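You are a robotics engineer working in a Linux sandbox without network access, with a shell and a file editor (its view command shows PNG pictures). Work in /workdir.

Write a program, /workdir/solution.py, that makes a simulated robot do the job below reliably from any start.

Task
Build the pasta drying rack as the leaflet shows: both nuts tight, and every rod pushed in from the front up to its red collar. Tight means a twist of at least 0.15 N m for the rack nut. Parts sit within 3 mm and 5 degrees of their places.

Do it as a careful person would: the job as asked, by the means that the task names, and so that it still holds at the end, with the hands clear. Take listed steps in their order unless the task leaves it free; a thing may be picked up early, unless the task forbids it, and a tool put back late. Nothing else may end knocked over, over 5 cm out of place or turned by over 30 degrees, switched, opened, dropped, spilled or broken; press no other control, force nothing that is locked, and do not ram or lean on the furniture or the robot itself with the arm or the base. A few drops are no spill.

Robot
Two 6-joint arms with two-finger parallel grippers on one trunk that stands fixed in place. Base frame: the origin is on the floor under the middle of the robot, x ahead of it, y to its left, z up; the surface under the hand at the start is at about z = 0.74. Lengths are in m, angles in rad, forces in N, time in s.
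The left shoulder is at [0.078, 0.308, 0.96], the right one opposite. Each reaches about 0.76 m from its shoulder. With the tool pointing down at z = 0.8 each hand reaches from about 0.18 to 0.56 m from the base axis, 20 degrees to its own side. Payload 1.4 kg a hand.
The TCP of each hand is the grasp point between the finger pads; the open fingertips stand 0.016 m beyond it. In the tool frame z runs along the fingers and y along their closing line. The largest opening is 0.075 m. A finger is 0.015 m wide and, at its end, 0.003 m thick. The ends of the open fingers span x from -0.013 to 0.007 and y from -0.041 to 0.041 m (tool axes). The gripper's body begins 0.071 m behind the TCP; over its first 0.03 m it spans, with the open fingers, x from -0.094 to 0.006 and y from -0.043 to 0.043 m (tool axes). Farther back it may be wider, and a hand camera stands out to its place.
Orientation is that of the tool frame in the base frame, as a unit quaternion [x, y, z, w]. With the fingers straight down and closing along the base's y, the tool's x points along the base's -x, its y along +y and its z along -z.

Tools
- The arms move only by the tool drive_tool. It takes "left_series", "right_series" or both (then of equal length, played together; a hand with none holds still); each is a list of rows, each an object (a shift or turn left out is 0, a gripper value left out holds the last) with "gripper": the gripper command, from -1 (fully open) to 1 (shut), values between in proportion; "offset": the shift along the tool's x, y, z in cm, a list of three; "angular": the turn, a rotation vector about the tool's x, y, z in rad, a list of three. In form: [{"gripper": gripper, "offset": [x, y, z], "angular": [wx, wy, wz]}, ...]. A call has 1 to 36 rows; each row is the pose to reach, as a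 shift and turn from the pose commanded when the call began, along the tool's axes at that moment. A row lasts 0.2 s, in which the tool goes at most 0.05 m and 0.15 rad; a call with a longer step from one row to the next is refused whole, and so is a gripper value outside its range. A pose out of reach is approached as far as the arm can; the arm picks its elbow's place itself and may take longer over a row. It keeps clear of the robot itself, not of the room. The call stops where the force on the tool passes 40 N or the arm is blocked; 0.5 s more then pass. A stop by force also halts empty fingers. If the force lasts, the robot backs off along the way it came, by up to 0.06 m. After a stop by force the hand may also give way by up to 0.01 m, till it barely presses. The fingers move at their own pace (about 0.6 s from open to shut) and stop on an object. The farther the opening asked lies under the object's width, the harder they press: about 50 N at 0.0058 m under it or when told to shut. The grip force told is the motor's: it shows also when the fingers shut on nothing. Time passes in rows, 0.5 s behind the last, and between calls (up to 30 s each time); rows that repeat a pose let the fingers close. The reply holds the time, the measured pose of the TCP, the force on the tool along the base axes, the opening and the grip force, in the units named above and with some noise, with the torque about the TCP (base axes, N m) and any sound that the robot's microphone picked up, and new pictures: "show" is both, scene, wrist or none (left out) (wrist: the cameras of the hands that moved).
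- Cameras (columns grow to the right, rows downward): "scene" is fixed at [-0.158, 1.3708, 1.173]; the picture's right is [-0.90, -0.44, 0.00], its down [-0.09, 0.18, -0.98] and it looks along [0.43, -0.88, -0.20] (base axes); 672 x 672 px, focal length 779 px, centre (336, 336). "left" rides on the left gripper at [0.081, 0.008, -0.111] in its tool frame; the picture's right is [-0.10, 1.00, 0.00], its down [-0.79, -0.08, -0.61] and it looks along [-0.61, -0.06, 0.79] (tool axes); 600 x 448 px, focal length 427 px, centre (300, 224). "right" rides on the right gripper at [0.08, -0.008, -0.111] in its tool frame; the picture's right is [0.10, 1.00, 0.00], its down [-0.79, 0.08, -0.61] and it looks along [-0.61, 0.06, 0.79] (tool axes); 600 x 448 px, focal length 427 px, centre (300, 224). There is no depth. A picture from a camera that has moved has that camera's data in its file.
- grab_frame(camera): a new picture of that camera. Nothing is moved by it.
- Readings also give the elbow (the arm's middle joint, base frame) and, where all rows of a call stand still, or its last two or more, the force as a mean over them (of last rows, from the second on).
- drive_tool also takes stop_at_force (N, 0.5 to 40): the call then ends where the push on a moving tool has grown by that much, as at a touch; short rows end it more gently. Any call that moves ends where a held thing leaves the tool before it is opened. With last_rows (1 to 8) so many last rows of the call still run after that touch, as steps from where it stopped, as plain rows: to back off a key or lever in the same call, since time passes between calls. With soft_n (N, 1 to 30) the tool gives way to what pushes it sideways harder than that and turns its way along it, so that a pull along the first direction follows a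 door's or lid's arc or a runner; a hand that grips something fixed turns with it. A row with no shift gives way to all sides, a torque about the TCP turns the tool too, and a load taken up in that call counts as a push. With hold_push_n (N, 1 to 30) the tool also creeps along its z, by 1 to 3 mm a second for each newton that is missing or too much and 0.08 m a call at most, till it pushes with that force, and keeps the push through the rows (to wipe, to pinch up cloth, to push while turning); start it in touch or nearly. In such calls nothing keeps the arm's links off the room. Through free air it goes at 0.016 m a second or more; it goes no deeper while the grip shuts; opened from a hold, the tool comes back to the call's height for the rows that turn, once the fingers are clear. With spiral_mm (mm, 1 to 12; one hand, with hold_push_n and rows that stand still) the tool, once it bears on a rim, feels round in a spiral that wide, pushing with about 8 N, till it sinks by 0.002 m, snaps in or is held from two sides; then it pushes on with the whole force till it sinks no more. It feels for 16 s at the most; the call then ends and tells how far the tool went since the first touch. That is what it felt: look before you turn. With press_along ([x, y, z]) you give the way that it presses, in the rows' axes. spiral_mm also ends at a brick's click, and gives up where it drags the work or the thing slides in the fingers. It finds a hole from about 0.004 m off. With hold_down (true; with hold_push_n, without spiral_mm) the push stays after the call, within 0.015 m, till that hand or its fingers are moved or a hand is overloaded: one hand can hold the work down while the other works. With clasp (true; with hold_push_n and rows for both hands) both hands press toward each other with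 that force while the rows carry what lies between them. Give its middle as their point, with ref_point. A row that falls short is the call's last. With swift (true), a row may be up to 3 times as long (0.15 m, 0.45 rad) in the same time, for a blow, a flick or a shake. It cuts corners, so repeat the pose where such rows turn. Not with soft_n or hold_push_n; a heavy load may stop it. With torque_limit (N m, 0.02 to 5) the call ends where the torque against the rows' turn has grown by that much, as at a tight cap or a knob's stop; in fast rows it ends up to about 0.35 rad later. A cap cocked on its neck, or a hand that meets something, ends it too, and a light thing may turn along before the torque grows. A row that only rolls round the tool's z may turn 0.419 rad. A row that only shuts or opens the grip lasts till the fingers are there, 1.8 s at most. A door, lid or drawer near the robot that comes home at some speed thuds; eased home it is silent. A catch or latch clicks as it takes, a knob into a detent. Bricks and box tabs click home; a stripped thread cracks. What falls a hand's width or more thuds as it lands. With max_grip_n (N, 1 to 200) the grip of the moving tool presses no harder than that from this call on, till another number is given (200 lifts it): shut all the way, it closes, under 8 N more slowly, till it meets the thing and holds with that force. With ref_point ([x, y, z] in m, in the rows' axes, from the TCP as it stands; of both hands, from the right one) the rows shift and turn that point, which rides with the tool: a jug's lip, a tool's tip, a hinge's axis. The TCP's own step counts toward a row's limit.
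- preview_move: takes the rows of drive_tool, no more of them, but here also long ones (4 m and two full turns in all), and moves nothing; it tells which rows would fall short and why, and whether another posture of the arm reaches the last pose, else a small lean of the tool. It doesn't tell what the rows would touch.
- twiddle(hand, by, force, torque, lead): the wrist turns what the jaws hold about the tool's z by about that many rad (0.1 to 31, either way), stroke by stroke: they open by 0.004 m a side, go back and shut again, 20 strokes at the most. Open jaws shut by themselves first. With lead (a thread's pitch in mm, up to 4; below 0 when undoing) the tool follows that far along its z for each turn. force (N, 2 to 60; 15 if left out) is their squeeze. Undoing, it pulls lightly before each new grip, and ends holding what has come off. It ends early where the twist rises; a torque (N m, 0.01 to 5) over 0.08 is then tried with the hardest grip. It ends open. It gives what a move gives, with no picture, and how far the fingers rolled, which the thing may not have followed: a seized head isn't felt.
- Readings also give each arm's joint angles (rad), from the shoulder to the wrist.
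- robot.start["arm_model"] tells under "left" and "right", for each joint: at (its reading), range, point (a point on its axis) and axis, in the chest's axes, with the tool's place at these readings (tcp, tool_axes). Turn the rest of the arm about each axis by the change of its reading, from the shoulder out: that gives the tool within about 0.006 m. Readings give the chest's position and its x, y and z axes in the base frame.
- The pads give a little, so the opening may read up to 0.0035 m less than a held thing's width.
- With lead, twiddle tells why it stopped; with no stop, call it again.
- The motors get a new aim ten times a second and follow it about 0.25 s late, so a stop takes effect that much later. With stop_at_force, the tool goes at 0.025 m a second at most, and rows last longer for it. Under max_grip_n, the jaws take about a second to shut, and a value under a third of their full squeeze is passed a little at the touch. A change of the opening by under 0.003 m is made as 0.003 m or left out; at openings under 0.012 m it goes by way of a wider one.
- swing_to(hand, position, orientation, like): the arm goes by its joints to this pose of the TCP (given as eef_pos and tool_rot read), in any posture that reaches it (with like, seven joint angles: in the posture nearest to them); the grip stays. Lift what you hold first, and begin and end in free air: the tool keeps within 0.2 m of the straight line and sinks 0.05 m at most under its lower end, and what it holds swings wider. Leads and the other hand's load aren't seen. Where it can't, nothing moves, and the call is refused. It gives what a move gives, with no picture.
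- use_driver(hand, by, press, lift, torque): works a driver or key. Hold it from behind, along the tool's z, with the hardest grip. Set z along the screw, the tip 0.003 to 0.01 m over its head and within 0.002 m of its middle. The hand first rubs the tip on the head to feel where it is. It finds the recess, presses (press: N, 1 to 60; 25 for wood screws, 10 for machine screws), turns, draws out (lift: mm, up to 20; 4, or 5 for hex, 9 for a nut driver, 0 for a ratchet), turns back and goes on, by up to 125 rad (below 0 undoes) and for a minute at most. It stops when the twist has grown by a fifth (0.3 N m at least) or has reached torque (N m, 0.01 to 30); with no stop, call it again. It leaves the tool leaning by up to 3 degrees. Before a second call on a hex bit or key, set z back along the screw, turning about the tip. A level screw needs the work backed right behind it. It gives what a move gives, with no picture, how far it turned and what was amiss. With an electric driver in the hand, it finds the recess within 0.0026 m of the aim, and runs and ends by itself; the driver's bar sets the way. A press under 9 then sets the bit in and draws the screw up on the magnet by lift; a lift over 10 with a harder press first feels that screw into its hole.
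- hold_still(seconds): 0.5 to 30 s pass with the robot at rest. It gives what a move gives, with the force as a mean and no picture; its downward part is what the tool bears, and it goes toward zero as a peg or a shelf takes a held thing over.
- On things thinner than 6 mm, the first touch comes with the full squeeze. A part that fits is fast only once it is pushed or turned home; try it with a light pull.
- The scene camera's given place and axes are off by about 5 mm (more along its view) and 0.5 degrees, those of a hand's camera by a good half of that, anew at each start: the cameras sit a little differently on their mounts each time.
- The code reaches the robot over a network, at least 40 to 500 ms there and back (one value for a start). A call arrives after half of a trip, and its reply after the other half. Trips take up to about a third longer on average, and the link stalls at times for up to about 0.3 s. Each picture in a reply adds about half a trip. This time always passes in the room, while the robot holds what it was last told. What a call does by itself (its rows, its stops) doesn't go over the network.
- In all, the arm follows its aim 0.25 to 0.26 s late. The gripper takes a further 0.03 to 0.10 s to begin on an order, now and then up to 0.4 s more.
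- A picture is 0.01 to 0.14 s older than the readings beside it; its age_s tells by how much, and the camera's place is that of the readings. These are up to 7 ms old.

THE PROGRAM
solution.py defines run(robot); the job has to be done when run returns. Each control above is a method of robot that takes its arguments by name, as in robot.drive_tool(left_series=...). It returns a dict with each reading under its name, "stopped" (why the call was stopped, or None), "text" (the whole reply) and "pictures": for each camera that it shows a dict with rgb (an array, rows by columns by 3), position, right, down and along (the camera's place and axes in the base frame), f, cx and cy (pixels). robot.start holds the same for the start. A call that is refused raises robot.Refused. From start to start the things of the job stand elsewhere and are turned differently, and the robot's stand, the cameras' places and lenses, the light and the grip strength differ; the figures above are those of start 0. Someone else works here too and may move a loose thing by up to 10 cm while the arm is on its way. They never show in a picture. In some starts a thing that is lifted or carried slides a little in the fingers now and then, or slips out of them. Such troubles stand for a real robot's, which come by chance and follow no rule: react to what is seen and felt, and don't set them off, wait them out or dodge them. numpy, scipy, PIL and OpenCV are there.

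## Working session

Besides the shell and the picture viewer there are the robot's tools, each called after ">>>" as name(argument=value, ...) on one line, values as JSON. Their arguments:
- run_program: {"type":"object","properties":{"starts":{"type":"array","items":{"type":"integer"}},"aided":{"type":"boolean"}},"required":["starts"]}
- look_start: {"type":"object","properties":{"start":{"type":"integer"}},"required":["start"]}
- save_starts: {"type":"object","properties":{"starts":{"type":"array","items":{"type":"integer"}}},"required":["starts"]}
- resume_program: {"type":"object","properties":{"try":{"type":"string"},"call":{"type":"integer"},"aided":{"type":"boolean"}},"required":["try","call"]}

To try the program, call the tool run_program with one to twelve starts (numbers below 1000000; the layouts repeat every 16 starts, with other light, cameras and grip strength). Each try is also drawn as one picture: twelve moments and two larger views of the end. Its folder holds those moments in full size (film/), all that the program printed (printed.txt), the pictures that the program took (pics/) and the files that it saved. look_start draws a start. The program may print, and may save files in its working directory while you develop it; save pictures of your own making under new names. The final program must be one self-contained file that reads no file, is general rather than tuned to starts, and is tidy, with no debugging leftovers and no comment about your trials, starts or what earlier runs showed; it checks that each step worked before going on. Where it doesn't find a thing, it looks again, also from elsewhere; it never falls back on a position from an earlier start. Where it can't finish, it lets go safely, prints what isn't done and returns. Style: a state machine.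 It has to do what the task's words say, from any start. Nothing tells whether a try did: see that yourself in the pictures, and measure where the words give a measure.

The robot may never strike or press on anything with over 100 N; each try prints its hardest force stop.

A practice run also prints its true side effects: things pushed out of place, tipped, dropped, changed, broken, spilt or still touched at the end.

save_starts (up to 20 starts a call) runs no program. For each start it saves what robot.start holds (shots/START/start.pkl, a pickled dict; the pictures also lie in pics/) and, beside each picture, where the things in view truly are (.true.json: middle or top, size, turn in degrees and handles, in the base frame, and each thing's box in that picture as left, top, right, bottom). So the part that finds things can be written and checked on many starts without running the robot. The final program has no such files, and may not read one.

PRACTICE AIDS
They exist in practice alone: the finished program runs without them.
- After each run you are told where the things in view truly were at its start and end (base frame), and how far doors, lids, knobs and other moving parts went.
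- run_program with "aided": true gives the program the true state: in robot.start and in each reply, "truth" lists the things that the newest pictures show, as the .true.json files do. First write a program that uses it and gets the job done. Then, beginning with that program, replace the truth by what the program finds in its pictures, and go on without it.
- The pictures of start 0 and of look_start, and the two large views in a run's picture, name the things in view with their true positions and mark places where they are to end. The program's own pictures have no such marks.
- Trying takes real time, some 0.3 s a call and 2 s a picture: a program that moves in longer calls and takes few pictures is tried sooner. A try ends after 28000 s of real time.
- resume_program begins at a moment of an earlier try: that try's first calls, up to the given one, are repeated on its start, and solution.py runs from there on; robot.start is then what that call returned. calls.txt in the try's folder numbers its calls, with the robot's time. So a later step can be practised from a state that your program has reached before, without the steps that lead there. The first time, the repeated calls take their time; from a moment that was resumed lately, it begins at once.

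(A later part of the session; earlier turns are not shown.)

```bash
cd /workdir; wc src/*; ls dev runs | head -100
```

```text
   158    624   4677 src/10_base.py
   245   1562  12726 src/20_vision.py
   309   2002  17795 src/30_arm.py
   326   1845  16994 src/40_world.py
   231   1587  13847 src/50_space.py
   573   3770  31999 src/60_skills.py
   553   3492  30600 src/70_job.py
  2395  14882 128638 total
dev:
an1.py
an2.py
an3.py
an4.py
an5.py
an6.py
an7.py
an8.py
an9.py
build.sh
c0.pkl
c3.pkl
cal1.py
cal2.py
cal3.py
cal4.py
devwrap.py
dist.py
e1.py
e2.py
e3.py
e4.py
ed.py
fing1.py
fing2.py
fing3.py
hooks.py
ik1.py
ik2.py
inject.py
kin.py
lg.sh
lj.py
lp.py
mont.py
o3.txt
off.py
ov.py
pl1.py
pl2.py
pl3.py
pl4.py
pl5.py
rect.py
rep.py
src_ctx3
src_ctx4
src_ctx5
src_ctx6
sv.py
tri.py
tt.py
vis.py
x1.py
x10.py
x11.py
x12.py
x2.py
x3.py
x4.py
x5.py
x6.py
x7.py
x8.py
x9.py
xl.py
xlib.py

runs:
002_start1
003_start0
004_start0
004_start3
005_start0
005_start15
006_start0
007_start0
007_start7
007_start9
008_start0
009_start0
010_start0
010_start14
010_start7
011_start0
011_start14
011_start17
011_start19
011_start21
011_start24
011_start28
011_start31
012_start0
012_start14
012_start3
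012_start5
013_start0
014_start0
015_start0
```

```bash
cd /workdir; cat src/10_base* src/20_vision*; cat /tmp/a.py
```

```text
"""Builds the pasta drying rack: two posts, the beam, two nuts, nine rods.

The arms' readings are off by degrees, so the program keeps one Kalman filter over the errors of the
arms and cameras and the poses of all parts. Every picture updates it by fitting the parts' outlines.
Motions are planned in the filter's frame, in which the table top is level. A state machine (class
Job) takes the leaflet's steps in order and checks each one before it goes on.
"""
import contextlib
import itertools
from collections import namedtuple

import cv2
import numpy as np
from scipy.ndimage import map_coordinates
from scipy.spatial import ConvexHull
from scipy.spatial.transform import Rotation

SIDES = ("left", "right")
EX, EY, EZ = np.eye(3)
DEG = np.pi / 180

# Sizes of the parts (m).
TABLE = 0.74
BASE_SIZE = np.array([0.43, 0.11, 0.028])
BEAM_SIZE = np.array([0.41, 0.03, 0.024])
REST_SIZE = np.array([0.26, 0.056, 0.026])
HALF_SPAN, SOCKET = 0.186, 0.0193
POST_SIDE, POST_LENGTH = 0.026, 0.19
TENON_SIDE, TENON_LENGTH = 0.0185, 0.018
STUD_RADIUS, STUD_LENGTH = 0.003, 0.036
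STUD_FREE = STUD_LENGTH - BEAM_SIZE[2]
NUT_RADIUS, NUT_HEIGHT, THREAD, PITCH = 0.0137, 0.02, 0.0062, 0.001
ROD_RADIUS, ROD_HALF, ROD_LEVEL = 0.005, 0.12, TABLE + 0.019
COLLAR_RADIUS, COLLAR_BACK, COLLAR_FRONT = 0.008, -0.021, -0.015
ROD_STROKE = ROD_HALF + BEAM_SIZE[1] / 2
HOLES = 0.038 * np.arange(-4, 5)
HOLE_WIDTH, BORE_WIDTH, CHAMFER = 0.0106, 0.007, 0.0018
MAX_OPENING = 0.075
LONG_AXIS = {"post": 2, "beam": 0, "nut": 2, "rod": 0}
MASS = {"post": 0.1, "beam": 0.18, "nut": 0.01, "rod": 0.015}


class Setback(Exception):
    """A step did not work."""


# ---------------------------------------------------------------- geometry

def turn(vector):
    return cv2.Rodrigues(np.array(vector, float).reshape(3, 1))[0]


def rotvec(matrix):
    return Rotation.from_matrix(matrix).as_rotvec()


def pose(position=(0, 0, 0), rotation=None):
    result = np.eye(4)
    result[:3, 3] = position
    if rotation is not None:
        result[:3, :3] = rotation
    return result


def nudge(six):
    return pose(six[:3], turn(six[3:]))


def inverse(frame):
    return pose(-frame[:3, :3].T @ frame[:3, 3], frame[:3, :3].T)


def apply(frame, points):
    return np.asarray(points) @ frame[:3, :3].T + frame[:3, 3]


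def shifted(frame, shift):
    return pose(frame[:3, 3] + shift, frame[:3, :3])


def turned(frame, vector, pivot):
    rotation = turn(vector)
    return pose(pivot - rotation @ pivot, rotation) @ frame


def difference(goal, frame):
    """Shift and rotation vector, in world axes, that take frame to goal."""
    return np.r_[goal[:3, 3] - frame[:3, 3], rotvec(goal[:3, :3] @ frame[:3, :3].T)]


def cross(a, b):
    a, b = np.asarray(a), np.asarray(b)
    return a[..., [1, 2, 0]] * b[..., [2, 0, 1]] - a[..., [2, 0, 1]] * b[..., [1, 2, 0]]


def adjoint(frame):
    """Maps a small motion in the frame's own axes to a twist about the world's origin."""
    result = np.zeros((6, 6))
    result[:3, :3] = result[3:, 3:] = frame[:3, :3]
    result[:3, 3:] = cross(frame[:3, 3], frame[:3, :3].T).T
    return result


def norm(vector):
    return float(np.linalg.norm(vector))


def unit(vector):
    return np.asarray(vector) / (np.linalg.norm(vector, axis=-1, keepdims=True) + 1e-12)


def heading(vector):
    return float(np.arctan2(vector[1], vector[0]))


def wrap(angle, period=2 * np.pi):
    return (angle + period / 2) % period - period / 2


def cheapest(options):
    """The option whose first entry, its cost, is least; None if there is none."""
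    return min(options, key=lambda option: option[0], default=None)


def ranked(options):
    return sorted(options, key=lambda option: option[0])


def ramp(value, zero, one):
    return np.clip((value - zero) / (one - zero), 0, 1)


def flat(x, y, z, yaw):
    return pose((x, y, z), turn(yaw * EZ))


def along_x(position, way):
    """A frame whose x runs along way and whose y is level."""
    return flat(*position, heading(way)) @ pose(rotation=turn(-np.arcsin(unit(way)[2]) * EY))


def hand_axes(yaw, pitch, roll=0.0):
    """Fingers down and closing along y, then leant forward by pitch and swung round by yaw."""
    return turn(yaw * EZ) @ turn(-pitch * EY) @ np.diag([-1.0, 1, -1]) @ turn(roll * EZ)


def corners(low, high):
    return np.array(list(itertools.product(*zip(low, high))), float)


def prism(start, end, radius):
    axis = unit(np.subtract(end, start))
    side = unit(cross(axis, np.eye(3)[np.argmin(np.abs(axis))]))
    angles = np.arange(8)[:, None] * np.pi / 4
    ring = radius * (np.cos(angles) * side + np.sin(angles) * cross(axis, side))
    return np.vstack([ring + start, ring + end])


# ---------------------------------------------------------------- pictures and outlines

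def likeness(colours, kind):
    """How well white-balanced colours fit a material, from 0 to 1."""
    red, green, blue = (colours[..., i] + 3 for i in range(3))
    warm, yellow = np.log(red / green), np.log(green / blue)
    if kind == "wood":
        return ramp(yellow, 0.15, 0.3) * ramp(warm, 0.05, 0.12) * ramp(warm - yellow, 0.15, 0.0)
    if kind == "brown":
        return (ramp(warm, 0.05, 0.18) * ramp(warm - yellow, -0.12, 0.0) * ramp(red, 190, 150)
                * ramp(warm - yellow, 0.8, 0.6))
    if kind == "red":
        return ramp(warm, 0.5, 0.75) * ramp(warm - yellow, 0.35, 0.55)
    if kind == "green":
        return ramp(warm, -0.15, -0.35) * ramp(yellow, -0.05, 0.05)
    if kind == "greenish":
        return ramp(warm, 0.06, -0.15) * ramp(green, 150, 110)
    return ramp(np.abs(warm), 0.2, 0.1) * ramp(np.abs(yellow), 0.25, 0.15) * ramp(green, 115, 85)


def camera_pose(data):
    axes = Rotation.from_matrix(np.array([data["right"], data["down"], data["along"]]).T)
    return pose(data["position"], axes.as_matrix())


class Picture:
    def __init__(self, camera, data, cast=1.0):
        self.camera = camera
        self.focal = data["f"]
        self.centre = np.array([data["cx"], data["cy"]]) - 0.5
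        self.told = self.frame = camera_pose(data)
        self.posture = None
        self.image = (np.asarray(data["rgb"]) / cast).astype(np.float32)
        self.depth = np.zeros(self.image.shape[:2], np.float32)

    def colour_cast(self):
        """The tint of the white table top."""
        grid = np.mgrid[0.22:0.6:0.004, -0.5:0.5:0.004, TABLE:TABLE + 1].T[0]
        colours = self.sample(self.project(apply(inverse(self.frame), grid)), self.image).reshape(-1, 3)
        top = colours.max(1)
        grey = colours[(colours.min(1) > 0.75 * top) & (top > 90) & (top < 252)]
        if len(grey) < 100:
            return 1.0
        grey = grey[grey[:, 2] >= np.percentile(grey[:, 2], 60)]
        return np.median(grey / grey.mean(1, keepdims=True), 0)

    def project(self, points):
        """Pixels of points that are given in the camera's axes."""
        return self.centre + self.focal * points[..., :2] / np.maximum(points[..., 2:], 1e-3)

    def sample(self, pixels, layer):
        return cv2.remap(layer, pixels.astype(np.float32), None, cv2.INTER_LINEAR)

    def is_free(self, pixels, depths):
        """Whether what lies at these pixels and depths is in the picture and not behind the robot."""
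        column, row = (np.clip(pixels[..., i].round().astype(int), 0, self.depth.shape[1 - i] - 1) for i in range(2))
        return (self.depth[row, column] > depths) & (depths > 0.03)

    def covered_by(self, points):
        """Which pixels a convex body covers, and its least depth."""
        points, covered = apply(inverse(self.frame), points), np.zeros(self.depth.shape, np.uint8)
        front, back = points[points[:, 2] > 0.02], points[points[:, 2] <= 0.02]
        if len(front):
            share = (front[:, None, 2:] - 0.02) / (front[:, None, 2:] - back[:, 2:])
            cut = (front[:, None] + share * (back - front[:, None])).reshape(-1, 3)
            cv2.fillConvexPoly(covered, cv2.convexHull(self.project(np.vstack([front, cut])).round().astype(np.int32)), 1)
        return covered > 0, points[:, 2].min()

    def mask_out(self, hulls):
        """Notes for each pixel how near the robot comes in it."""
        self.depth[:] = 0
        self.depth[2:-2, 2:-2] = 10
        for covered, depth in map(self.covered_by, hulls):
            self.depth[covered] = np.minimum(self.depth[covered], depth)
        self.depth = cv2.erode(self.depth, np.ones((7, 7), np.uint8))

    def find_edges(self, pixels, depths, normals, shape, reaches):
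        """Offsets and scores of the best edges of a material along each normal, within its reach, and
        whether no edge can be expected there since the background is of the same colour."""
        reach = np.ceil(reaches.max())
        along = np.arange(-reach - 4, reach + 4.01, 0.5)
        line = pixels[:, None] + along[:, None] * normals[:, None]
        tangents = normals[:, None, ::-1] * [1, -1]
        colours = sum(self.sample(line + k * tangents, self.image) for k in (-1.5, 0, 1.5)) / 3
        colours = cv2.GaussianBlur(colours, (5, 1), 1.0)
        slope = np.linalg.norm(colours[:, 9:-7] - colours[:, 7:-9], axis=2)
        alike = likeness(colours, shape.kind)
        score = ramp(slope / (colours[:, 8:-8].mean(2) + 20), 0.02, 0.2) ** 0.5
        score *= (alike[:, 1:-15] + alike[:, 3:-13]) / 2
        if shape.outer:
            score *= 1 - 0.45 * (alike[:, 15:-1] + alike[:, 13:-3])
        else:
            score *= colours[:, 4:-12].mean(2) > colours[:, 12:-4].mean(2)
        peak = np.zeros(slope.shape, bool)
        peak[:, 1:-1] = (slope[:, 1:-1] >= slope[:, :-2]) & (slope[:, 1:-1] > slope[:, 2:])
        peak &= slope >= 0.6 * cv2.dilate(slope, np.ones((1, 11), np.uint8))
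        peak &= self.is_free(line[:, 8:-8], depths[:, None]) & (np.abs(along[8:-8]) <= reaches[:, None] + 1)
        fine = np.zeros_like(slope)
        bend = np.minimum(slope[:, :-2] - 2 * slope[:, 1:-1] + slope[:, 2:], -1e-6)
        fine[:, 1:-1] = 0.25 * (slope[:, :-2] - slope[:, 2:]) / bend
        best = np.argsort(-score * peak, 1)[:, :4]
        inside, outside = alike[:, len(along) // 2 - 6], alike[:, len(along) // 2 + 6]
        return (np.take_along_axis(along[8:-8] + fine * peak, best, 1), np.take_along_axis(score * peak, best, 1),
                shape.outer & (inside > 0.4) & (outside > 0.4))


class Shape:
    """A piece of a part. outline(eye) gives edge points, their directions and outward directions."""
    outer = True
    half = None

    def __init__(self, kind, frame):
        self.kind, self.frame = kind, frame

    def hides(self, eye, points):
        rays = points - eye + 1e-12
        near, far = (-self.half - eye) / rays, (self.half - eye) / rays
        enter, leave = np.minimum(near, far).max(1), np.maximum(near, far).min(1)
        return (enter < leave) & (leave > 0) & (enter < 1 - 0.002 / np.linalg.norm(rays, axis=1))

    def distance(self, points):
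        excess = np.abs(points) - self.half
        return np.linalg.norm(np.maximum(excess, 0), axis=1) + np.minimum(excess.max(1), 0)

    def corners(self, frame):
        return apply(frame @ self.frame, corners(-self.half, self.half))

    def cloud(self):
        ticks = [np.linspace(-h, h, int(2 * h / 0.012) + 2) for h in self.half]
        points = np.array(list(itertools.product(*ticks)))
        return points[(np.abs(np.abs(points) - self.half) < 1e-9).sum(1) >= 2]


class Box(Shape):
    """The sides of a glossy box mirror the table, so only the edges of its top count."""

    def __init__(self, kind, size, centre=(0, 0, 0), bevel=0.0015, spacing=0.007, glossy=False):
        super().__init__(kind, pose(centre))
        self.half, self.bevel, self.spacing, self.glossy = np.array(size) / 2, bevel, spacing, glossy

    def outline(self, eye):
        pieces = []
        for k, a, b in itertools.product(range(3), (-1, 1), (-1, 1)):
            i, j = (k + 1) % 3, (k + 2) % 3
            along, out = np.eye(3)[k], a * np.eye(3)[i] + b * np.eye(3)[j]
            middle = out * (self.half - self.bevel)
            facing = (out * eye - self.half)[[i, j]] / norm(eye - middle)
            if facing.min() > 0 or facing.max() < 0.12 or (self.glossy and out[2] <= 0):
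                continue
            normal = unit(cross(along, middle - eye))
            normal *= np.sign(normal @ out)
            count = max(4, int(2 * self.half[k] / self.spacing))
            steps = np.linspace(-1, 1, count)[:, None] * (self.half[k] - 0.003)
            pieces.append((middle + self.bevel * normal + steps * along,
                           np.tile(along, (count, 1)), np.tile(normal, (count, 1))))
        return pieces


class Cylinder(Shape):
    def __init__(self, kind, radius, low, high, axes=None, bevel=0.0):
        super().__init__(kind, pose(rotation=axes) @ pose((0, 0, (low + high) / 2)))
        self.radius, self.bevel = radius, bevel
        self.half = np.array([0.9 * radius, 0.9 * radius, (high - low) / 2])

    def outline(self, eye):
        toward, half = heading(eye), self.half[2]
        wide = np.arccos(min(1, self.radius / (np.hypot(*eye[:2]) + 1e-9)))
        count = max(3, int(half / 0.0035))
        heights = np.linspace(-1, 1, count)[:, None] * (half - min(0.003, half / 2))
        pieces = []
        for angle in (toward - wide, toward + wide):
            out = np.tile([np.cos(angle), np.sin(angle), 0], (count, 1))
            pieces.append((out * self.radius + heights * EZ, np.tile(EZ, (count, 1)), out))
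        for end in (-1, 1):
            facing = end * eye[2] > half
            angles = toward + (np.linspace(wide + 0.4, 2 * np.pi - wide - 0.4, 9) if facing
                               else np.linspace(-wide, wide, 7) * 0.7)
            out = np.stack([np.cos(angles), np.sin(angles), 0 * angles], 1)
            pieces.append((out * (self.radius - self.bevel) + end * half * EZ, cross(EZ, out), out + end * EZ))
        return pieces


class Opening(Shape):
    """The rims of a row of holes, square or round, along x in a face whose normal is the frame's z."""
    outer = False

    def __init__(self, kind, width, frame, places, square=False):
        super().__init__(kind, frame)
        angles = np.repeat(np.arange(4), 5) * np.pi / 2 if square else np.arange(8) * np.pi / 4
        self.out = np.stack([np.cos(angles), np.sin(angles), 0 * angles], 1)
        self.rim = self.out * width / 2
        if square:
            self.rim += np.tile(np.linspace(-0.32, 0.32, 5), 4)[:, None] * width * cross(EZ, self.out)
        self.middles, self.width = np.outer(places, EX), width
        self.steepest = 0.3 if square else 0.62

    def outline(self, eye):
        return [(middle + self.rim, cross(EZ, self.out), -self.out) for middle in self.middles
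                if unit(eye - middle)[2] > self.steepest and norm(eye - middle) < 45 * self.width]


class Fingers(Shape):
    """The outline of the fully open fingers, in the tool's axes, as the hand's own camera sees it."""
    EDGES = np.array([((-0.0657, 0.0429, -0.035), (-0.0302, 0.0404, 0.003)),
                      ((0.0006, 0.0441, 0.0169), (0.0002, 0.0481, -0.0036)),
                      ((0.0002, 0.0481, -0.0036), (0.0011, 0.0608, -0.0364))])

    def outline(self, eye):
        return [(np.linspace(*edge * [1, sign, 1], 16)[2:-2], np.tile((edge[1] - edge[0]) * [1, sign, 1], (12, 1)),
                 np.tile(out * sign * EY, (12, 1))) for sign in (-1, 1) for edge, out in zip(self.EDGES, (-1, 1, 1))]


def shapes_of(kind):
    """Base, beam, rest and rod have their origin in the middle and their length along x; a post has it
    at its shoulder and a nut at its foot, with z up."""
    lengthwise = turn(np.pi / 2 * EY)
    if kind == "base":
        return [Box("brown", BASE_SIZE, bevel=0.001, glossy=True),
                Opening("brown", SOCKET, pose(BASE_SIZE[2] / 2 * EZ), (-HALF_SPAN, HALF_SPAN), square=True)]
    if kind == "beam":
        shapes = [Box("wood", BEAM_SIZE)]
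        for quarter in range(4):
            places, width, depth = (HOLES, HOLE_WIDTH, BEAM_SIZE[1]) if quarter % 2 else (
                (-HALF_SPAN, HALF_SPAN), BORE_WIDTH, BEAM_SIZE[2])
            face = pose(rotation=turn(quarter * np.pi / 2 * EX)) @ pose((depth / 2 - CHAMFER) * EZ)
            shapes.append(Opening("wood", width, face, places))
        return shapes
    if kind == "fingers":
        return [Fingers("dark", np.eye(4))]
    if kind == "rest":
        return [Box("dark", REST_SIZE)]
    if kind == "post":
        return [Box("wood", (POST_SIDE, POST_SIDE, POST_LENGTH), (0, 0, POST_LENGTH / 2), 0.002, 0.005),
                Box("wood", (TENON_SIDE, TENON_SIDE, TENON_LENGTH), (0, 0, -TENON_LENGTH / 2), 0.0015, 0.003),
                Cylinder(None, STUD_RADIUS, POST_LENGTH, POST_LENGTH + STUD_LENGTH)]
    if kind == "nut":
        return [Cylinder("greenish", NUT_RADIUS, 0.0053, 0.017), Cylinder("greenish", 0.0097, 0, 0.004),
                Cylinder(None, 0.008, 0.017, NUT_HEIGHT)]
    return [Cylinder("wood", ROD_RADIUS, -ROD_HALF, ROD_HALF, lengthwise, 0.001),
            Cylinder("red", COLLAR_RADIUS, COLLAR_BACK, COLLAR_FRONT, lengthwise)]


ROBOT_STAND = [Box(None, (0.26, 0.9, 0.08), (0.035, 0, 0.82)), Box(None, (0.09, 0.09, 0.8), (-0.05, 0, 1.25))]
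KEEP_OUT = ROBOT_STAND + [Box(None, (0.28, 0.9, 0.04), (0.035, 0, 0.885))]
STAND_CLOUD = np.vstack([apply(solid.frame, solid.cloud()) for solid in ROBOT_STAND])
exec(open('/workdir/dev/lj.py').read())
def dbg(*a): print(*a)
run='024_start52'
job=load(run,106); w=job.world
pics=[p for p in (logged(run,c,job) for c in range(106,140)) if p]
print([t for p in pics[:4] for t in p.truth if 'rack post' in t['name']][:4])
part=job.missing()[0]
known=[solid.corners(w.where(o)) for o in w.known() if o.kind in MASS and o.kind!='nut' for solid in o.solids]
for n in (2,4,8):
    t=time.time(); L=Map(pics[:n],known).leads('post'); print(n,time.time()-t)
t=time.time(); print(job.admit('post',L[0],STRAY,pics[1:8]),time.time()-t)
# survey regression
job=load('024_start55',39) if 0 else None
```

```bash
cd /workdir; cat src/30_arm* ; sed -n 1,400p dev/lj.py
```

```text
# ---------------------------------------------------------------- arms

class Hull:
    def __init__(self, points):
        hull = ConvexHull(points)
        self.points = np.array(points, float)[hull.vertices]
        self.planes = np.unique(hull.equations.round(5), axis=0)
        self.centre = self.points.mean(0)
        pairs = {tuple(sorted(pair)) for face in hull.simplices for pair in itertools.combinations(face, 2)}
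        skin = np.vstack([np.linspace(points[a], points[b], int(norm(points[a] - points[b]) / 0.025) + 2)
                          for a, b in pairs])
        self.skin = skin[np.unique((skin / 0.02).round(), axis=0, return_index=True)[1]]
        self.radius = np.linalg.norm(self.points - self.centre, axis=1).max()

    def distance(self, points):
        near = points[((points - self.centre) ** 2).sum(1) < (self.radius + 0.04) ** 2]
        return (near @ self.planes[:, :3].T + self.planes[:, 3]).max(1).min() if len(near) else 0.04


def finger_hulls(sign):
    def section(z, front, thick):
        return corners((front, 0, z), (0.007, sign * thick, z))
    return [Hull(np.vstack([section(0.016, -0.013, 0.003), section(-0.012, -0.03, 0.009)])),
            Hull(np.vstack([section(-0.012, -0.03, 0.009), section(-0.055, -0.094, 0.027)])),
            Hull(corners((-0.094, -sign * 0.045, -0.072), (0.007, sign * 0.026, -0.058)))]


class Arm:
    """Kinematics, error model and motion of one arm.

    The errors are: shift (3) and tilt (2) of the mount, joint offsets (6), sag of joints 2 to 5 (4),
    play of joint 1 (1), slop that changes as the joints move (6), and the camera's seat (6)."""
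    ERROR_MEAN = np.r_[0.005, 0, 0, 0, -0.018, np.zeros(6), 0.0006, 0.0006, 0.006, 0.01, 0.0025, np.zeros(12)]
    ERROR_SPREAD = np.r_[0.01, 0.005, 0.005, 0.008, 0.012, 0.015, 0.02, 0.02, 0.04, 0.04, 0.03,
                         0.0004, 0.0004, 0.002, 0.004, 0.0007,
                         0.001, 0.0008, 0.0008, 0.0015, 0.0015, 0.0015, 0.002, 0.002, 0.004, [0.005] * 3]
    SLOP = slice(16, 22)
    FRICTION = np.array([0.005, 0.009, 0.009, 0.007, 0.0055, 0.0065])
    BACKLASH = np.array([0, 0.006, 0, 0.002, 0.0013, 0])
    STIFFNESS = np.array([80, 80, 80, 10, 10, 10])
    LEAST_ELBOW = 0.54
    FINGERS = {sign: finger_hulls(sign) for sign in (-1, 1)}

    def __init__(self, robot, side, errors):
        self.robot, self.side, self.errors, self.partner = robot, side, errors, None
        self.sign = 1 if side == "left" else -1
        start = robot.start
        model = start["arm_model"][side]
        chest = pose(start["chest position"], np.array(start["chest axes"]).T)
        self.live = [i for i, axis in enumerate(model["axis"]) if any(axis)]
        self.rest, self.limits = np.array(model["at"])[self.live], np.array(model["range"])[self.live]
        self.limits[2, 0] = self.LEAST_ELBOW
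        self.points = apply(chest, model["point"])[self.live]
        self.axes = unit(np.array(model["axis"])[self.live] @ chest[:3, :3].T)
        self.tool_rest = chest @ pose(model["tcp"], Rotation.from_matrix(np.array(model["tool_axes"]).T).as_matrix())
        self.seat = inverse(self.tool_rest) @ camera_pose(start["pictures"][side])
        self.wrist = self.points[4] + self.axes[4] * ((self.points[5] - self.points[4]) @ self.axes[4])
        point, out = self.points, unit(self.points[4] - self.tool_rest[:3, 3]) @ self.axes[4]
        forearm = point[3] - point[2]
        outward = cross(self.axes[2], unit(forearm))
        knuckle = point[2] + 0.06 * forearm + 0.058 * outward * np.sign(outward @ (point[2] - point[1]))
        self.link_hulls = [(1, Hull(prism(point[1] - 0.03 * unit(point[2] - point[1]), point[2], 0.044))),
                           (2, Hull(np.vstack([prism(knuckle, point[3], 0.037), prism(point[2], knuckle, 0.042)]))),
                           (3, Hull(prism(point[3], point[4], 0.04))),
                           (3, Hull(prism(point[4], point[4] + 0.055 * np.sign(out) * self.axes[4], 0.036)))]
        self.hand_hulls = [Hull(corners((-0.094, -0.045, -0.101), (0.007, 0.045, -0.071))),
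                           Hull(prism((-0.044, 0, -0.1), (-0.044, 0, -0.205), 0.036))]
        self.camera_hull = Hull(np.vstack([apply(self.seat, corners((-0.016, -0.016, -0.03), (0.016, 0.016, 0))),
                                           prism((-0.02, 0, -0.115), (-0.02, 0, -0.13), 0.008)]))
        self.joints = self.command = self.rest.copy()
        self.play, self.load, self.travel = 0.0, 0.0, np.zeros(6)
        self.grip = self.retreat = None
        self.read(start)

    def chain(self, joints):
        """Motions of the links from the rest posture, with the joints' points and axes."""
        links, frame = np.empty((6, 4, 4)), np.eye(4)
        for i in range(6):
            frame = links[i] = frame @ turned(np.eye(4), self.axes[i] * (joints[i] - self.rest[i]), self.points[i])
        rotations = links[:, :3, :3]
        return (links, np.einsum("nij,nj->ni", rotations, self.points) + links[:, :3, 3],
                np.einsum("nij,nj->ni", rotations, self.axes))

    def nominal(self, joints):
        links, points, axes = self.chain(joints)
        return links[5] @ self.tool_rest, points, axes

    def weight_torques(self, joints):
        tool, points, axes = self.nominal(joints)
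        places = np.array([points[1], (points[1] + points[2]) / 2, (points[2] + points[3]) / 2, points[4], points[5],
                           apply(tool, (-0.04, 0, -0.085)), tool[:3, 3]])
        weights = 9.81 * np.array([0, 1.3, 1.0, 0.45, 0.4, 0.7, self.load])
        beyond = np.cumsum(weights[::-1])[::-1][:6, None]
        moments = np.cumsum((places * weights[:, None])[::-1], 0)[::-1][:6] - beyond * points
        return (cross(moments, -EZ) * axes).sum(1)

    def true_chain(self, joints, play=None):
        errors = self.errors
        torques = self.weight_torques(joints)
        angles = joints + errors[5:11] + errors[self.SLOP] + self.BACKLASH * np.tanh(torques / 0.03)
        angles[1:5] += errors[11:15] * torques[1:5]
        angles[0] -= errors[15] * (self.play if play is None else play)
        mount = shifted(turned(np.eye(4), np.r_[errors[3:5], 0], self.points[0]), errors[:3])
        links, points, axes = self.chain(angles)
        return mount @ links, apply(mount, points), axes @ mount[:3, :3].T

    def true(self, joints, play=None):
        links, points, axes = self.true_chain(joints, play)
        return links[5] @ self.tool_rest, points, axes

    def tool(self):
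        return self.true(self.joints)[0]

    def camera_seat(self):
        return self.seat @ nudge(self.errors[22:])

    def sensitivity(self, joints, play):
        """The tool's twist for a change in each error."""
        _, points, axes = self.true(joints, play)
        screws = np.hstack([cross(points, axes), axes]).T
        return np.hstack([adjoint(pose(self.points[0]))[:, :5], screws,
                          (screws * self.weight_torques(joints))[:, 1:5], -play * screws[:, :1], screws,
                          np.zeros((6, 6))])

    def jacobian(self, joints, point=None):
        tool, points, axes = self.true(joints)
        return np.hstack([cross(axes, (tool[:3, 3] if point is None else point) - points), axes]).T

    def give(self, joints, force, point=None, twist=0.0):
        """How far the commands have to lead the joints for the tool to exert a force, and a twist about the vertical."""
        return self.jacobian(joints, point).T @ np.r_[force, twist * EZ] / self.STIFFNESS

    def guess(self, goal):
        """The posture of the faultless arm for a tool pose, in closed form; None if it is far out of reach."""
        def angle(axis, old, new):
            return np.arctan2(axis @ cross(old, new), old @ new - (axis @ old) * (axis @ new))

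        points, axes, normal = self.points, self.axes, self.axes[1]
        motion = goal @ inverse(self.tool_rest)
        swing = angle(axes[0], self.wrist - points[0], apply(motion, self.wrist) - points[0])
        motion = turned(motion, -swing * axes[0], points[0])
        roller = motion[:3, :3] @ axes[5]
        pitch = angle(normal, cross(normal, axes[5]), cross(normal, roller))
        pitched = turn(pitch * normal)
        span = apply(motion, self.wrist) - pitched @ (self.wrist - points[3]) - points[1]
        upper, lower, span = (way - normal * (way @ normal) for way in (points[2] - points[1], points[3] - points[2], span))
        cosine = (span @ span - upper @ upper - lower @ lower) / (2 * norm(upper) * norm(lower))
        if abs(cosine) > 1.03:
            return None
        bent = angle(normal, upper, lower)
        elbow = np.sign(bent) * np.arccos(np.clip(cosine, -0.99, 0.99)) - bent
        shoulder = angle(normal, upper + turn(elbow * normal) @ lower, span)
        yaw = angle(axes[4], axes[5], pitched.T @ roller)
        roll = angle(axes[5], axes[4], (pitched @ turn(yaw * axes[4])).T @ motion[:3, :3] @ axes[4])
        changes = np.array([swing, shoulder, elbow, pitch - shoulder - elbow, yaw, roll])
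        changes[1:4] *= np.sign(axes[1:4] @ normal)
        middle = self.limits.mean(1)
        joints = middle + wrap(self.rest + changes - middle)
        return joints if (np.abs(joints - middle) < self.limits[:, 1] - middle + 0.08).all() else None

    def solve(self, goal, seed=None, model=None, margin=0.04):
        """Joint readings at which the tool is at goal, or None."""
        model = model or (lambda joints: self.true(joints, 0))
        seed = self.guess(goal) if seed is None else seed
        if seed is None:
            return None
        joints, scale = np.array(seed, float), np.array([1, 1, 1, 0.25, 0.25, 0.25])
        last = np.inf
        for count in range(30):
            tool, points, axes = model(joints)
            miss = difference(goal, tool) * scale
            if norm(miss) < 3e-5:
                return joints
            if count > 7 and norm(miss) > 0.9 * last:
                break
            last = norm(miss)
            slopes = np.hstack([cross(axes, tool[:3, 3] - points), axes]) * scale
            step = np.linalg.solve(slopes @ slopes.T + (1e-6 + 0.02 * last ** 2) * np.eye(6), slopes @ miss)
            joints = np.clip(joints + step / max(1, np.abs(step).max() / 0.5),
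                             self.limits[:, 0] + margin, self.limits[:, 1] - margin)
        return None

    def line(self, goals, seed=None, step=0.02):
        """Joints along straight pieces through the goals, from seed on; None if one is out of reach."""
        path = [self.joints if seed is None else seed]
        frame = self.true(path[0], 0)[0]
        for goal in goals:
            change = difference(goal, frame)
            count = max(1, int(np.ceil(max(norm(change[:3]) / step, norm(change[3:]) / (5 * step)))))
            for share in np.arange(1, count + 1) / count:
                joints = self.solve(pose(frame[:3, 3] + share * change[:3], turn(share * change[3:]) @ frame[:3, :3]),
                                    path[-1], margin=0.015)
                if joints is None or np.abs(joints - path[-1]).max() > 0.5:
                    return None
                path.append(joints)
            frame = goal
        return path[1:]

    def hand(self, tool, opening):
        """(frame, hull) of the fingers and the hand."""
        return ([(tool @ pose(sign * opening / 2 * EY), hull) for sign in (-1, 1) for hull in self.FINGERS[sign]]
                + [(tool, hull) for hull in self.hand_hulls])

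    def hulls(self, joints=None, opening=None):
        """(frame, hull) of the fingers, the hand, the links and, last, the camera."""
        links = self.true_chain(self.joints if joints is None else joints)[0]
        tool = links[5] @ self.tool_rest
        return (self.hand(tool, self.opening if opening is None else opening)
                + [(links[i], hull) for i, hull in self.link_hulls] + [(tool, self.camera_hull)])

    def hand_gap(self, other_tool, opening):
        """The distance to the other hand at a pose in this tool's axes, with both open that far."""
        own, other = (arm.hand(tool, opening) + [(tool, arm.camera_hull)]
                      for arm, tool in ((self, np.eye(4)), (self.partner, other_tool)))
        cloud = np.vstack([apply(frame, hull.skin) for frame, hull in other])
        return min(hull.distance(apply(inverse(frame), cloud)) for frame, hull in own)

    def read(self, reply):
        joints = np.array(reply[self.side + "_joint angles"])[self.live]
        tool, points, axes = self.nominal(joints)
        joints += np.linalg.pinv(cross(axes, tool[:3, 3] - points).T) @ (reply[self.side + "_eef_pos"] - tool[:3, 3])
        self.note(joints)
        self.opening = reply[self.side + "_grip_width"]
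        self.force = np.array(reply[self.side + "_ft_force"])
        self.torque = np.array(reply[self.side + "_ft_torque"])

    def note(self, joints):
        self.play = float(np.clip(self.play + (joints[0] - self.joints[0]) / 0.003, -1, 1))
        self.travel += np.maximum(np.abs(joints - self.joints) - 0.0005, 0)
        self.joints = joints

    def drive(self, path, opening=None, pace=1.0, push=0.0):
        """Follows a joint path, slowing at its ends and bends, leading each joint by its friction and exerting a push."""
        path = np.vstack([self.joints, path])
        tools = [self.nominal(joints)[0] for joints in path]
        rows = [max(norm(change[:3]) / 0.03, norm(change[3:]) / 0.1, np.abs(b - a).max() / 0.11) + 1e-9
                for change, a, b in zip(map(difference, tools[1:], tools), path[1:], path)]
        steps = np.diff(path, axis=0)
        sizes = np.linalg.norm(steps[1:], axis=1) * np.linalg.norm(steps[:-1], axis=1)
        bends = np.r_[0, (sizes - (steps[1:] * steps[:-1]).sum(1)) / (sizes + 1e-4)]
        marks = np.r_[0, np.cumsum(rows + 3 * bends)] / pace
        count = int(np.ceil(marks[-1] + (1.2 if marks[-1] > 0.5 else 0)))
        speeds = np.minimum(1, np.minimum(np.arange(1, count + 1), np.arange(count, 0, -1)) * 0.45)
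        times = np.cumsum(speeds) / speeds.sum() * marks[-1]
        aims = np.stack([np.interp(times, marks, column) for column in path.T], 1)
        weight = 9.81 * self.load * EZ + push
        ahead, commands = np.clip(self.command - self.joints - self.give(self.joints, weight), -self.FRICTION, self.FRICTION), []
        for before, aim in zip(np.vstack([self.joints, aims]), aims):
            share = np.clip(np.abs(aim - before) / 0.002, 0, 1)
            ahead = (1 - share) * ahead + share * np.sign(aim - before) * self.FRICTION
            commands.append(aim + ahead + self.give(aim, weight))
        for aim in aims[:-1]:
            self.note(aim)
        return self.send(commands + commands[-1:], opening)

    def send(self, commands, opening=None, **options):
        """Sends joint commands as rows of drive_tool. Returns why they were cut short, or None."""
        steps = []
        for old, new in zip([self.command] + commands, commands):
            change = difference(self.nominal(new)[0], self.nominal(old)[0])
            steps += list(np.linspace(old, new, int(max(norm(change[:3]) / 0.045, norm(change[3:]) / 0.135)) + 2)[1:])
        for first in range(0, len(steps), 36):
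            origin = inverse(self.nominal(self.command)[0])
            rows = []
            for joints in steps[first:first + 36]:
                step = origin @ self.nominal(joints)[0]
                rows.append({"offset": (100 * step[:3, 3]).tolist(), "angular": rotvec(step[:3, :3]).tolist()})
                if opening is not None:
                    rows[-1]["gripper"] = float(np.clip(1 - 2 * opening / MAX_OPENING, -1, 1))
            reply = self.robot.drive_tool(**{self.side + "_series": rows}, **options)
            self.command = np.array(joints)
            self.read(reply)
            self.partner.read(reply)
            if reply["stopped"] or "out of reach" in reply["text"]:
                self.command = self.joints.copy()
                return reply["stopped"] or "a pose was out of reach"
        return None

    def lean(self, joints, force, point=None, rows=3, twist=0.0):
        """Aims at a posture while exerting a force at a point."""
        way = np.clip((joints - self.joints) / 0.004, -1, 1)
        command = (joints + 0.7 * way * self.FRICTION + self.give(joints, force, point, twist)
                   + self.give(joints, 9.81 * self.load * EZ))
        rows = max(rows, int(np.abs(command - self.command).max() / 0.06) + 1)
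        return self.send(list(np.linspace(self.command, command, rows + 1)[1:]))

    def relax(self):
        self.lean(self.joints, 0 * EZ)

    def set_fingers(self, opening, force=200):
        self.send([self.command] * 3, opening, max_grip_n=force)
        return self.opening

    def settle(self, goal, point=None, close=0.0008, square=0.012, tries=6):
        """Creeps up on a goal against the joints' friction; point is where the miss is measured."""
        point = goal[:3, 3] if point is None else point
        lever = apply(inverse(goal), point)
        sag = self.give(self.joints, 9.81 * self.load * EZ)
        for count in range(tries + 1):
            tool = self.tool()
            miss = np.r_[point - apply(tool, lever), difference(goal, tool)[3:]]
            if (norm(miss[:3]) < close and norm(miss[3:]) < square) or count == tries:
                return norm(miss[:3])
            step = np.linalg.lstsq(self.jacobian(self.joints, point), miss, rcond=0.01)[0]
            way, ahead = np.sign(step), self.command - self.joints - sag
            ahead = np.where(ahead * way > 0.5 * self.FRICTION, ahead, 0.6 * way * self.FRICTION)
            self.send([np.where(np.abs(step) > 0.0005, self.joints + step + ahead + sag, self.command)] * 2)


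"""offline: load a dumped job; robot calls raise Stop"""
exec(open('/workdir/dev/off.py').read())
import types, time
class Stop(Exception): pass
class Rec:
    Refused = KeyError; n = 0; clock = 0
    def __setstate__(s, d): s.__dict__.update(d)
    def drive_tool(s, **k): raise Stop('drive')
    def grab_frame(s, **k): raise Stop('grab')
def dump_job(*a): pass
def load(run, call):
    m = types.ModuleType('_solns'); m.__dict__.update(globals()); sys.modules['_solns'] = m
    job = pickle.load(open('/workdir/runs/%s/c%d.job' % (run, call), 'rb'))
    for side, arm in job.world.arms.items(): arm.errors = job.world.state[job.world.blocks[side]]
    for p in job.world.parts: q = Part(p.kind, p.block); p.shapes, p.solids, p.cloud = q.shapes, q.solids, q.cloud; p.__dict__ = dict(q.__dict__, **p.__dict__)
    return job
_logs = {}
def logged(run, call, job):
    """the picture of that call, located by the job's state"""
    if run not in _logs: _logs.clear(); _logs[run] = pickle.load(open('/workdir/runs/%s/log.pkl' % run, 'rb'))
    n, kw, r = _logs[run][call]
    if n != 'grab_frame': return None
    c = kw['camera']; d = dict(r['pictures'][c]); d['rgb'] = cv2.imdecode(d['rgb'], 1); w = job.world
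    p = Picture(c, d, w.casts[c]); arm = w.arms.get(c)
    if arm: p.posture = arm.solve(p.told @ inverse(arm.seat), arm.joints, arm.nominal, margin=-0.5), arm.play
    w.locate(p); w.mask(p); p.truth = r.get('truth'); return p
def gaps(space, joints):
    hulls = space.arm.hulls(joints, space.opening); out = {}
    out['pts'] = space.gap_of(np.vstack([apply(frame, hull.points) for frame, hull in hulls[:8] + hulls[9:]]))
    out['cloud'] = [hull.distance(apply(inverse(frame), space.cloud)) for frame, hull in hulls]
    out['partner'] = [hull.distance(apply(inverse(frame), space.partner_cloud)) - 0.01 for frame, hull in hulls]
    out['self'] = hulls[8][1].distance(apply(inverse(hulls[8][0]) @ hulls[-1][0], hulls[-1][1].points))
    return {k: mm(v).tolist() for k, v in out.items()}
```

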